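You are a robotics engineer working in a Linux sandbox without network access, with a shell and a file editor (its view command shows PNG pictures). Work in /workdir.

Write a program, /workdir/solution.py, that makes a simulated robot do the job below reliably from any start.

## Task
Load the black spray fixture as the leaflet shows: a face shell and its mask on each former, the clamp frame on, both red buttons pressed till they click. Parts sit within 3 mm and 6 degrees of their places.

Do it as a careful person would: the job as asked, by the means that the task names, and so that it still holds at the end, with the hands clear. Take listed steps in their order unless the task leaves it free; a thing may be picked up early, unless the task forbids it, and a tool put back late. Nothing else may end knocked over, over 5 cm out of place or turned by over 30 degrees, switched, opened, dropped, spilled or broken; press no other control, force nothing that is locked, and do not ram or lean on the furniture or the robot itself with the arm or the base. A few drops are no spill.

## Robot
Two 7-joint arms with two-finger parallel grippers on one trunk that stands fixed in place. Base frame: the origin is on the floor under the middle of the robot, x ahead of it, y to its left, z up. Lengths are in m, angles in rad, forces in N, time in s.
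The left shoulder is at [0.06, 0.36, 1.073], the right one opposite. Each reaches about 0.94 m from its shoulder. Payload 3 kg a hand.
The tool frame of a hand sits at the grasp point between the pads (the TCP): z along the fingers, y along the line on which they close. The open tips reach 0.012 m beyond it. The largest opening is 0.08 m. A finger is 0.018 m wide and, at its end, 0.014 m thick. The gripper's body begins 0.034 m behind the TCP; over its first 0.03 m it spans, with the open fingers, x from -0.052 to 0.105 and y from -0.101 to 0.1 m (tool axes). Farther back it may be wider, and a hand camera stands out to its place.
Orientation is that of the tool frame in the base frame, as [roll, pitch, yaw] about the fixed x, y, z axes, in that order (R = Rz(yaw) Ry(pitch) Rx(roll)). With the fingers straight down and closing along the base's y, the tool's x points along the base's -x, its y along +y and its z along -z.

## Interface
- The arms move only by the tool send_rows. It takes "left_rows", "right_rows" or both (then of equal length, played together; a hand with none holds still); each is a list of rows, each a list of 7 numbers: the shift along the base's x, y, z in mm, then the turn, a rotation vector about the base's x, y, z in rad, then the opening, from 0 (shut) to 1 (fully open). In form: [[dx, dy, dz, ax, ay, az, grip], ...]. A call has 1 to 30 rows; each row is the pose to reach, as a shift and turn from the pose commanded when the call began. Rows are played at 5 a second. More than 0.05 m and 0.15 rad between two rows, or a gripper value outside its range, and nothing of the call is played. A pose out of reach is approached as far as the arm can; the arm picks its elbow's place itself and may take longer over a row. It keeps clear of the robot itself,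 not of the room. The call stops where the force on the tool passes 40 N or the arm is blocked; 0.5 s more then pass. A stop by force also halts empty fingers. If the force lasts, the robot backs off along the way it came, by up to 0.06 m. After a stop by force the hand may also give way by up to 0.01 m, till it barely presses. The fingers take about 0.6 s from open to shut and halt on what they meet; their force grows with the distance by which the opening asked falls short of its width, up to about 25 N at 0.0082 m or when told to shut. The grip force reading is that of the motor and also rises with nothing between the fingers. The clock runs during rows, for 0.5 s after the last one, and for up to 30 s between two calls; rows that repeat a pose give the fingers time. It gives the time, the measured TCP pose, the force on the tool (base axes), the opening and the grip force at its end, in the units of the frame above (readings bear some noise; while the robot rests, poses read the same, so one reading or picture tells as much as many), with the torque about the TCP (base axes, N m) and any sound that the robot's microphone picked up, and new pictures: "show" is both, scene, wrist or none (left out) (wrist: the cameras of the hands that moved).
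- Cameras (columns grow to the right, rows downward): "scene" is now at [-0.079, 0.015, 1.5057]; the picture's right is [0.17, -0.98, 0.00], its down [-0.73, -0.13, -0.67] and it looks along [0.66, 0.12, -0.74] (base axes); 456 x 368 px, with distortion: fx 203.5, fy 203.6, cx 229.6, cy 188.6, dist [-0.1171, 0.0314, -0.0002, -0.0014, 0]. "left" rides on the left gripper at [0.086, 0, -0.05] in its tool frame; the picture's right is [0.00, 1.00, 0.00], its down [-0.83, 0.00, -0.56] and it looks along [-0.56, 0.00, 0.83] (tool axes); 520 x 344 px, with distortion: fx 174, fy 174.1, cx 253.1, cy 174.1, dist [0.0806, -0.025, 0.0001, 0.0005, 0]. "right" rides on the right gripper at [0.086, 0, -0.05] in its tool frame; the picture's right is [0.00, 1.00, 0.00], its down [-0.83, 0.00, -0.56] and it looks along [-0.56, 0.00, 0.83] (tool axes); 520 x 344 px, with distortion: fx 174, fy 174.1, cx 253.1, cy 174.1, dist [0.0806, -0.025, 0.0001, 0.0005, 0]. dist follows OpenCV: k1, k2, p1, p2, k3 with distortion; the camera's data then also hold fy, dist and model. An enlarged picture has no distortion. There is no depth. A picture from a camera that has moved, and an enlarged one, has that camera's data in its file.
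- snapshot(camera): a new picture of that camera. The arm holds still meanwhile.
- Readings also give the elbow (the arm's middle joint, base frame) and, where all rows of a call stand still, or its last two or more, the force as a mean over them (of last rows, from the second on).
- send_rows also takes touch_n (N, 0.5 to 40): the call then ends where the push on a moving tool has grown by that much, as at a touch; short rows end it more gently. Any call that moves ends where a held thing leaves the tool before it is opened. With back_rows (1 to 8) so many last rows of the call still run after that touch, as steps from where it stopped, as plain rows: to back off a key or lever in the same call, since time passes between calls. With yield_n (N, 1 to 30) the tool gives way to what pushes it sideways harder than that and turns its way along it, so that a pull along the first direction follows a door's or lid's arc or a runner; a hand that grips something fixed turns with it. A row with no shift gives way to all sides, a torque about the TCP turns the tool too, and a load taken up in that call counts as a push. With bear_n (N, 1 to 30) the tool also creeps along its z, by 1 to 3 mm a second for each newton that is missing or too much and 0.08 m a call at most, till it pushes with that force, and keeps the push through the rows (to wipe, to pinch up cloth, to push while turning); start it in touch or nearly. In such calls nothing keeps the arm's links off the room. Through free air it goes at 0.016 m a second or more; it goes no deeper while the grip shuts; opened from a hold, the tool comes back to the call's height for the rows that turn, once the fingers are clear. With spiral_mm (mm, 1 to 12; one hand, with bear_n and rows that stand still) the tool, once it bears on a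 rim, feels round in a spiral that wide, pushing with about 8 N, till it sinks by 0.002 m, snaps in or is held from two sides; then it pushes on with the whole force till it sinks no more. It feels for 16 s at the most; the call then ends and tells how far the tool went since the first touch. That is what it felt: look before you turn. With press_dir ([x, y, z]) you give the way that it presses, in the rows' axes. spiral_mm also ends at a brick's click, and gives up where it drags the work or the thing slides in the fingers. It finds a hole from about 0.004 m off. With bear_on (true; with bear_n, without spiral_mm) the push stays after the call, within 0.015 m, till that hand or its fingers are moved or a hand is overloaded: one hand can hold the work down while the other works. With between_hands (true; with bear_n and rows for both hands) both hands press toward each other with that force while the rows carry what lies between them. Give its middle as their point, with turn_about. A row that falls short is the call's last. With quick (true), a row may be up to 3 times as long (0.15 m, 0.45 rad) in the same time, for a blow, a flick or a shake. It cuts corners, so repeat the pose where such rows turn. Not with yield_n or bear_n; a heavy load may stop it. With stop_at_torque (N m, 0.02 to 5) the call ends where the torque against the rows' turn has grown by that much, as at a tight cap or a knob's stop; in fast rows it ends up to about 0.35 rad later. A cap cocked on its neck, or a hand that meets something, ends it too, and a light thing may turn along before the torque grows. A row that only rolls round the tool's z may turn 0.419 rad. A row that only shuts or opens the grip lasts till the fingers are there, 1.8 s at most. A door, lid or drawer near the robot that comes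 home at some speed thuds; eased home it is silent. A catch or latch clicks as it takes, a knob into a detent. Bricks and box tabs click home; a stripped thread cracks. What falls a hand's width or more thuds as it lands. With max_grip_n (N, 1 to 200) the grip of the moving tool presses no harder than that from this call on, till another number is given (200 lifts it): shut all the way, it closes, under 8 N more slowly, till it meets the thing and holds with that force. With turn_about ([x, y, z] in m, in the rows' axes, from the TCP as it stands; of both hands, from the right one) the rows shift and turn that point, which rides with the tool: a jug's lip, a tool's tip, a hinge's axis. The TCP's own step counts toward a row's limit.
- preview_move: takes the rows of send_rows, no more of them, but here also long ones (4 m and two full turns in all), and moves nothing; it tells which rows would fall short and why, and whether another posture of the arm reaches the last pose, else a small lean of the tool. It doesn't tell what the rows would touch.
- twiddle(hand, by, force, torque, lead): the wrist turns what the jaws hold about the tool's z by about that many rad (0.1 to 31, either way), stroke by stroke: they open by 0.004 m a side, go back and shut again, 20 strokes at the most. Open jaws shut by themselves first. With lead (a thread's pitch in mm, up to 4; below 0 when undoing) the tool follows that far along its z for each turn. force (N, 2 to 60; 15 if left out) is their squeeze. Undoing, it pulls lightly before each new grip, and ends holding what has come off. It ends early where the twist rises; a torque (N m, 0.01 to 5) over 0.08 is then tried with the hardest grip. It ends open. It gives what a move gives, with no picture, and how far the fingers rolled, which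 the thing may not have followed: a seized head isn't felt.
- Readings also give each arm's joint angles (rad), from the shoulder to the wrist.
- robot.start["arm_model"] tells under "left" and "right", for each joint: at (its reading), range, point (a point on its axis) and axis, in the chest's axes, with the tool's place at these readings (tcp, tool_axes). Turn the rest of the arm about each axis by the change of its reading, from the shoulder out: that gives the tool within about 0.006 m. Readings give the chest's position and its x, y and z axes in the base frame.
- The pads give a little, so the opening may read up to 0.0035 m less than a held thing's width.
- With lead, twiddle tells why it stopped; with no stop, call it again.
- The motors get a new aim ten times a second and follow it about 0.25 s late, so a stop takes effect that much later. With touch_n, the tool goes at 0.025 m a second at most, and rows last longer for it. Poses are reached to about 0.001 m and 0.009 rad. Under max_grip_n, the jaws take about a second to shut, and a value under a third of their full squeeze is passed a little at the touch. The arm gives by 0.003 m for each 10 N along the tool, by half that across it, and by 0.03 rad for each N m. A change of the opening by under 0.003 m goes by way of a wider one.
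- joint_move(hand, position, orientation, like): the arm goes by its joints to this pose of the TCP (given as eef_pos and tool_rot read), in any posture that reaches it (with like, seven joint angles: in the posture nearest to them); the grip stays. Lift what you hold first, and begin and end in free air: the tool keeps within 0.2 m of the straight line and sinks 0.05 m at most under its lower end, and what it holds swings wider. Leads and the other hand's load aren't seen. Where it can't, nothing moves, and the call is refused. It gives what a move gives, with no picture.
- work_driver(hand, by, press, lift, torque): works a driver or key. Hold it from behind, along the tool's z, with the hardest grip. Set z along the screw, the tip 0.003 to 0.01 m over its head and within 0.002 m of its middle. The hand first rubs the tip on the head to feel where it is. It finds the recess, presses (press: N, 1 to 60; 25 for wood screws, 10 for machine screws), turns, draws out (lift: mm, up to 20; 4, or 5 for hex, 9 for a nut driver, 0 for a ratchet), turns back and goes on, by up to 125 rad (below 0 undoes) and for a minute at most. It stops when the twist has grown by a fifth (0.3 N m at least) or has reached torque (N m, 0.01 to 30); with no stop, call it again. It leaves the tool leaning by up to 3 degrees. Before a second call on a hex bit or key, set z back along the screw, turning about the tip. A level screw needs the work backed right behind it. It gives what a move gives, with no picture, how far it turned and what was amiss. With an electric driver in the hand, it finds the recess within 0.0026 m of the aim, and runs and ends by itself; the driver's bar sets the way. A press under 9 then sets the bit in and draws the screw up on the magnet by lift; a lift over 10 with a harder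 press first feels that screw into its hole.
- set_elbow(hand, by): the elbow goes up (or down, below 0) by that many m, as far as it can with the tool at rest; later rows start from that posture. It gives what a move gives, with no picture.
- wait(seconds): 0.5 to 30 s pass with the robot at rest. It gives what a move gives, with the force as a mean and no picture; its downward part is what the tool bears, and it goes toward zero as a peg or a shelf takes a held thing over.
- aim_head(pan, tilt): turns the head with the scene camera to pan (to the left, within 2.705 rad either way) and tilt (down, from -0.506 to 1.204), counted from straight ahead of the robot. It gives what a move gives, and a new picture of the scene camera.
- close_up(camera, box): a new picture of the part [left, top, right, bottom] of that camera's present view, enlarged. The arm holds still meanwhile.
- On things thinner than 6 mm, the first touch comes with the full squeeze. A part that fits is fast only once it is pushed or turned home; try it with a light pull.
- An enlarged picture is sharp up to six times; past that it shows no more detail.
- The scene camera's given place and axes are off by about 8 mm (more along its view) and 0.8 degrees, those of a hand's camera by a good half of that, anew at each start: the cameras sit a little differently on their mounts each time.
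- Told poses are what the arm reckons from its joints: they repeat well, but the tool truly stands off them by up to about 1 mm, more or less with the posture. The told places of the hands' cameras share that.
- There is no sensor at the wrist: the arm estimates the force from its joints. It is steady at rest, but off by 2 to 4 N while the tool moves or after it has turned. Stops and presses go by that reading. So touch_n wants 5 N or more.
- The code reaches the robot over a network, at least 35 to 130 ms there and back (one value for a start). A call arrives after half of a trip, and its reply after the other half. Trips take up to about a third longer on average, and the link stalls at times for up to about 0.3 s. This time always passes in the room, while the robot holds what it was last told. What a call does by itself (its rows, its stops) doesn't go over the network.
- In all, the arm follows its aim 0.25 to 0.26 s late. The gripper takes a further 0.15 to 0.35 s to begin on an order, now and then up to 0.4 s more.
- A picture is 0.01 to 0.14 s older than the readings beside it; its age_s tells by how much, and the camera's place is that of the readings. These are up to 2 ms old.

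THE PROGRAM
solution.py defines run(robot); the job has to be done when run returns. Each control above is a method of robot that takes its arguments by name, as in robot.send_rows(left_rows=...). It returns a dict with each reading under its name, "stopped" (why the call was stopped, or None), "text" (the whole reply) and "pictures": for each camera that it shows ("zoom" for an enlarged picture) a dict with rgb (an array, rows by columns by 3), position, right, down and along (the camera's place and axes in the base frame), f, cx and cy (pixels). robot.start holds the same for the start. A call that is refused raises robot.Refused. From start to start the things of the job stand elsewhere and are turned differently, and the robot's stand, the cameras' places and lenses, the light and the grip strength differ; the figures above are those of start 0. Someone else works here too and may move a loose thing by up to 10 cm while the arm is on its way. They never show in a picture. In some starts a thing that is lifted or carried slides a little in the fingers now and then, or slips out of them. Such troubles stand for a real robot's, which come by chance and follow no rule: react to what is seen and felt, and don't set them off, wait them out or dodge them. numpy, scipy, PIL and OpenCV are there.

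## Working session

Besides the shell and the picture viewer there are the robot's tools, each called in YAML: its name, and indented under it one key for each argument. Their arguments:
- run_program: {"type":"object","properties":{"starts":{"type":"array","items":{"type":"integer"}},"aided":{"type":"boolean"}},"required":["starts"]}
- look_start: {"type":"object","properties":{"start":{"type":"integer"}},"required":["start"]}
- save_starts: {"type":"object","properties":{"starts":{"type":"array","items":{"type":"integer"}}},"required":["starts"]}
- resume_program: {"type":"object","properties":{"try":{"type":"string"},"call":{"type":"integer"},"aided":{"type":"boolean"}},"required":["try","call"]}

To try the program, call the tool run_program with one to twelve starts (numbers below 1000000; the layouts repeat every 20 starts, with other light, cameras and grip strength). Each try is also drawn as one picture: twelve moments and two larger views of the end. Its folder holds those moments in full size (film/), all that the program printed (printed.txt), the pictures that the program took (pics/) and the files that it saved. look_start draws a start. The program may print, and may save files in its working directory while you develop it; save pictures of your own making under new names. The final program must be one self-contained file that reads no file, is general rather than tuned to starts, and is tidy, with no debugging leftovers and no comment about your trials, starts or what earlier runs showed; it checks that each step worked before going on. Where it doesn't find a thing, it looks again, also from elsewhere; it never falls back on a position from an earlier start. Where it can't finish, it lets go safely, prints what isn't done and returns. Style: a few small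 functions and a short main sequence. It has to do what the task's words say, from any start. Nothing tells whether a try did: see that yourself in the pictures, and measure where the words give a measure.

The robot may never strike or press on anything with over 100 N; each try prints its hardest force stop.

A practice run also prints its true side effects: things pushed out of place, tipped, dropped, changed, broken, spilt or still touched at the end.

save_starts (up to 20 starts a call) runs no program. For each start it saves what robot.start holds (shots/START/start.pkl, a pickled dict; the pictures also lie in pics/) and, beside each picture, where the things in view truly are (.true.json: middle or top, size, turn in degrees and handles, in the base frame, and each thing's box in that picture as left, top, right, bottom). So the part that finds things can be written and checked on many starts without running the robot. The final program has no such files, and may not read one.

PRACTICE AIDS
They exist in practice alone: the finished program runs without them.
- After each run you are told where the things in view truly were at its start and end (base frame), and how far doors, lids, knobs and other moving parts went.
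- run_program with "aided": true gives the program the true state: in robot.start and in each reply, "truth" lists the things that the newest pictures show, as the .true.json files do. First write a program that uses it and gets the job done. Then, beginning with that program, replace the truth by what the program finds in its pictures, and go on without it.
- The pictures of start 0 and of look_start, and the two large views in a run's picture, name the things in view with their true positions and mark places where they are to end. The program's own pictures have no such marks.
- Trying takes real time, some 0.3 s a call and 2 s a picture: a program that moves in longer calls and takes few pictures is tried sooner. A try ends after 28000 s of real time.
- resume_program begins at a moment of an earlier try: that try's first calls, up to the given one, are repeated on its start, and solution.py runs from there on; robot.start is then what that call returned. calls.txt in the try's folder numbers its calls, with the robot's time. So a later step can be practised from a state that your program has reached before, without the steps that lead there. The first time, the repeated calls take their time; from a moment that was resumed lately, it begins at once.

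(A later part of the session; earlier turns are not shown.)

View /workdir/dev/a.png

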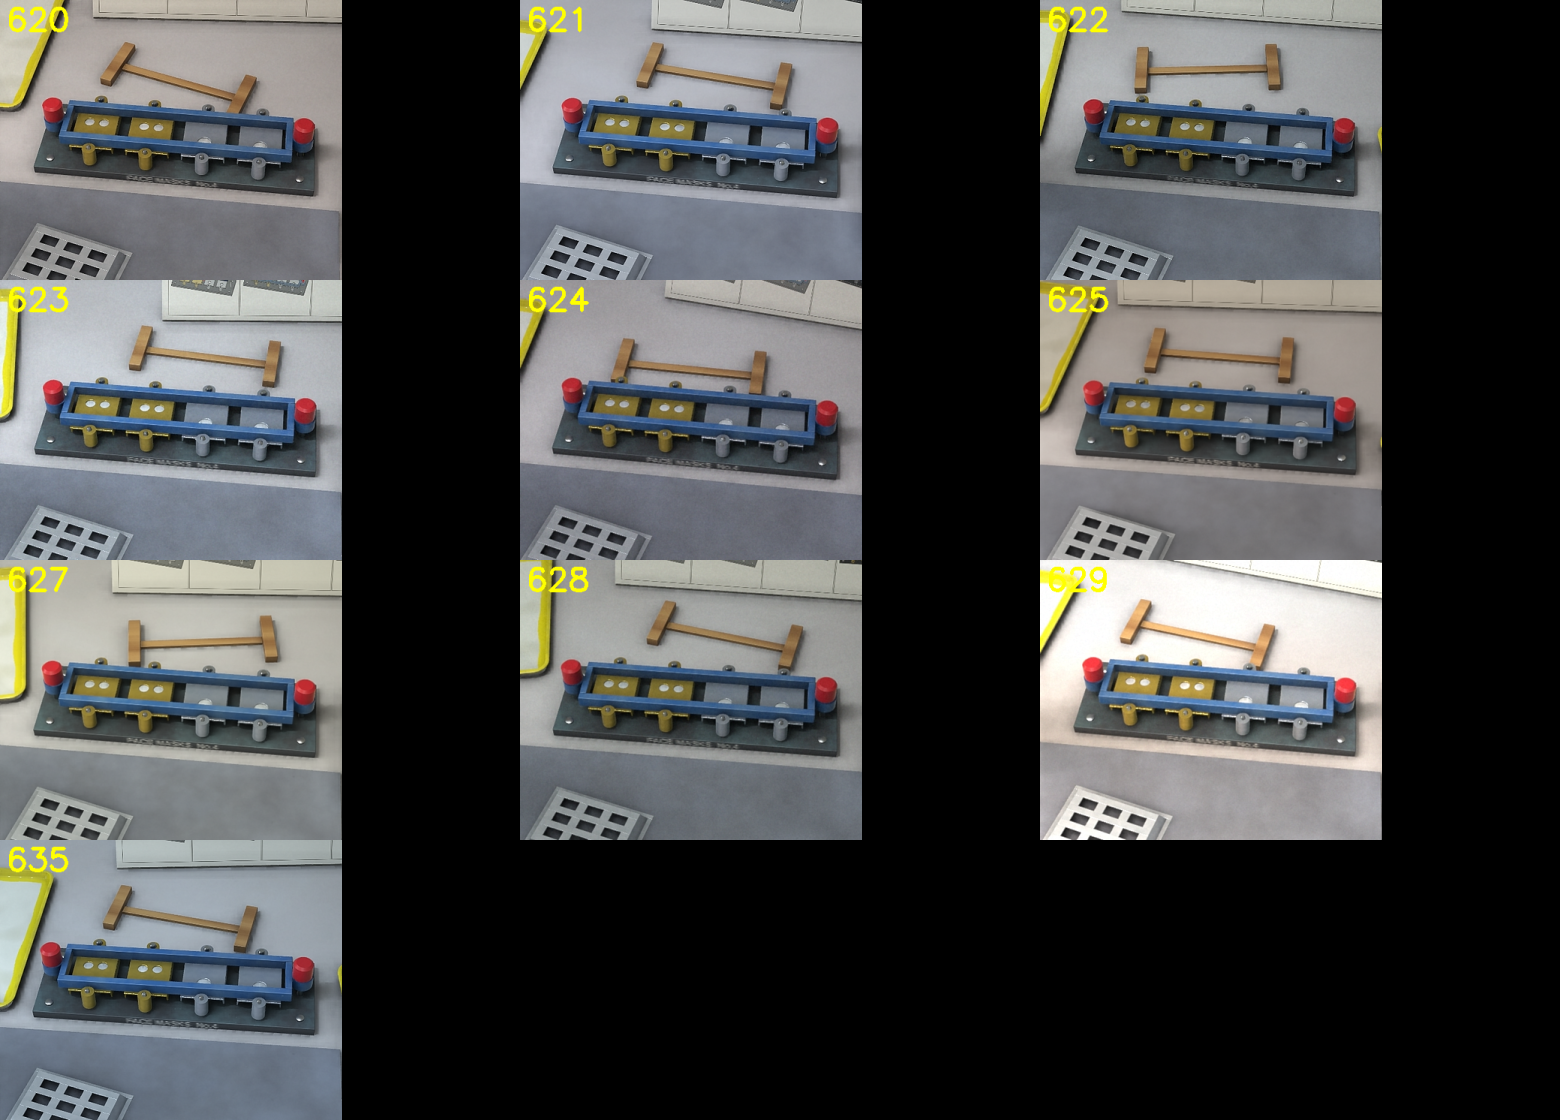

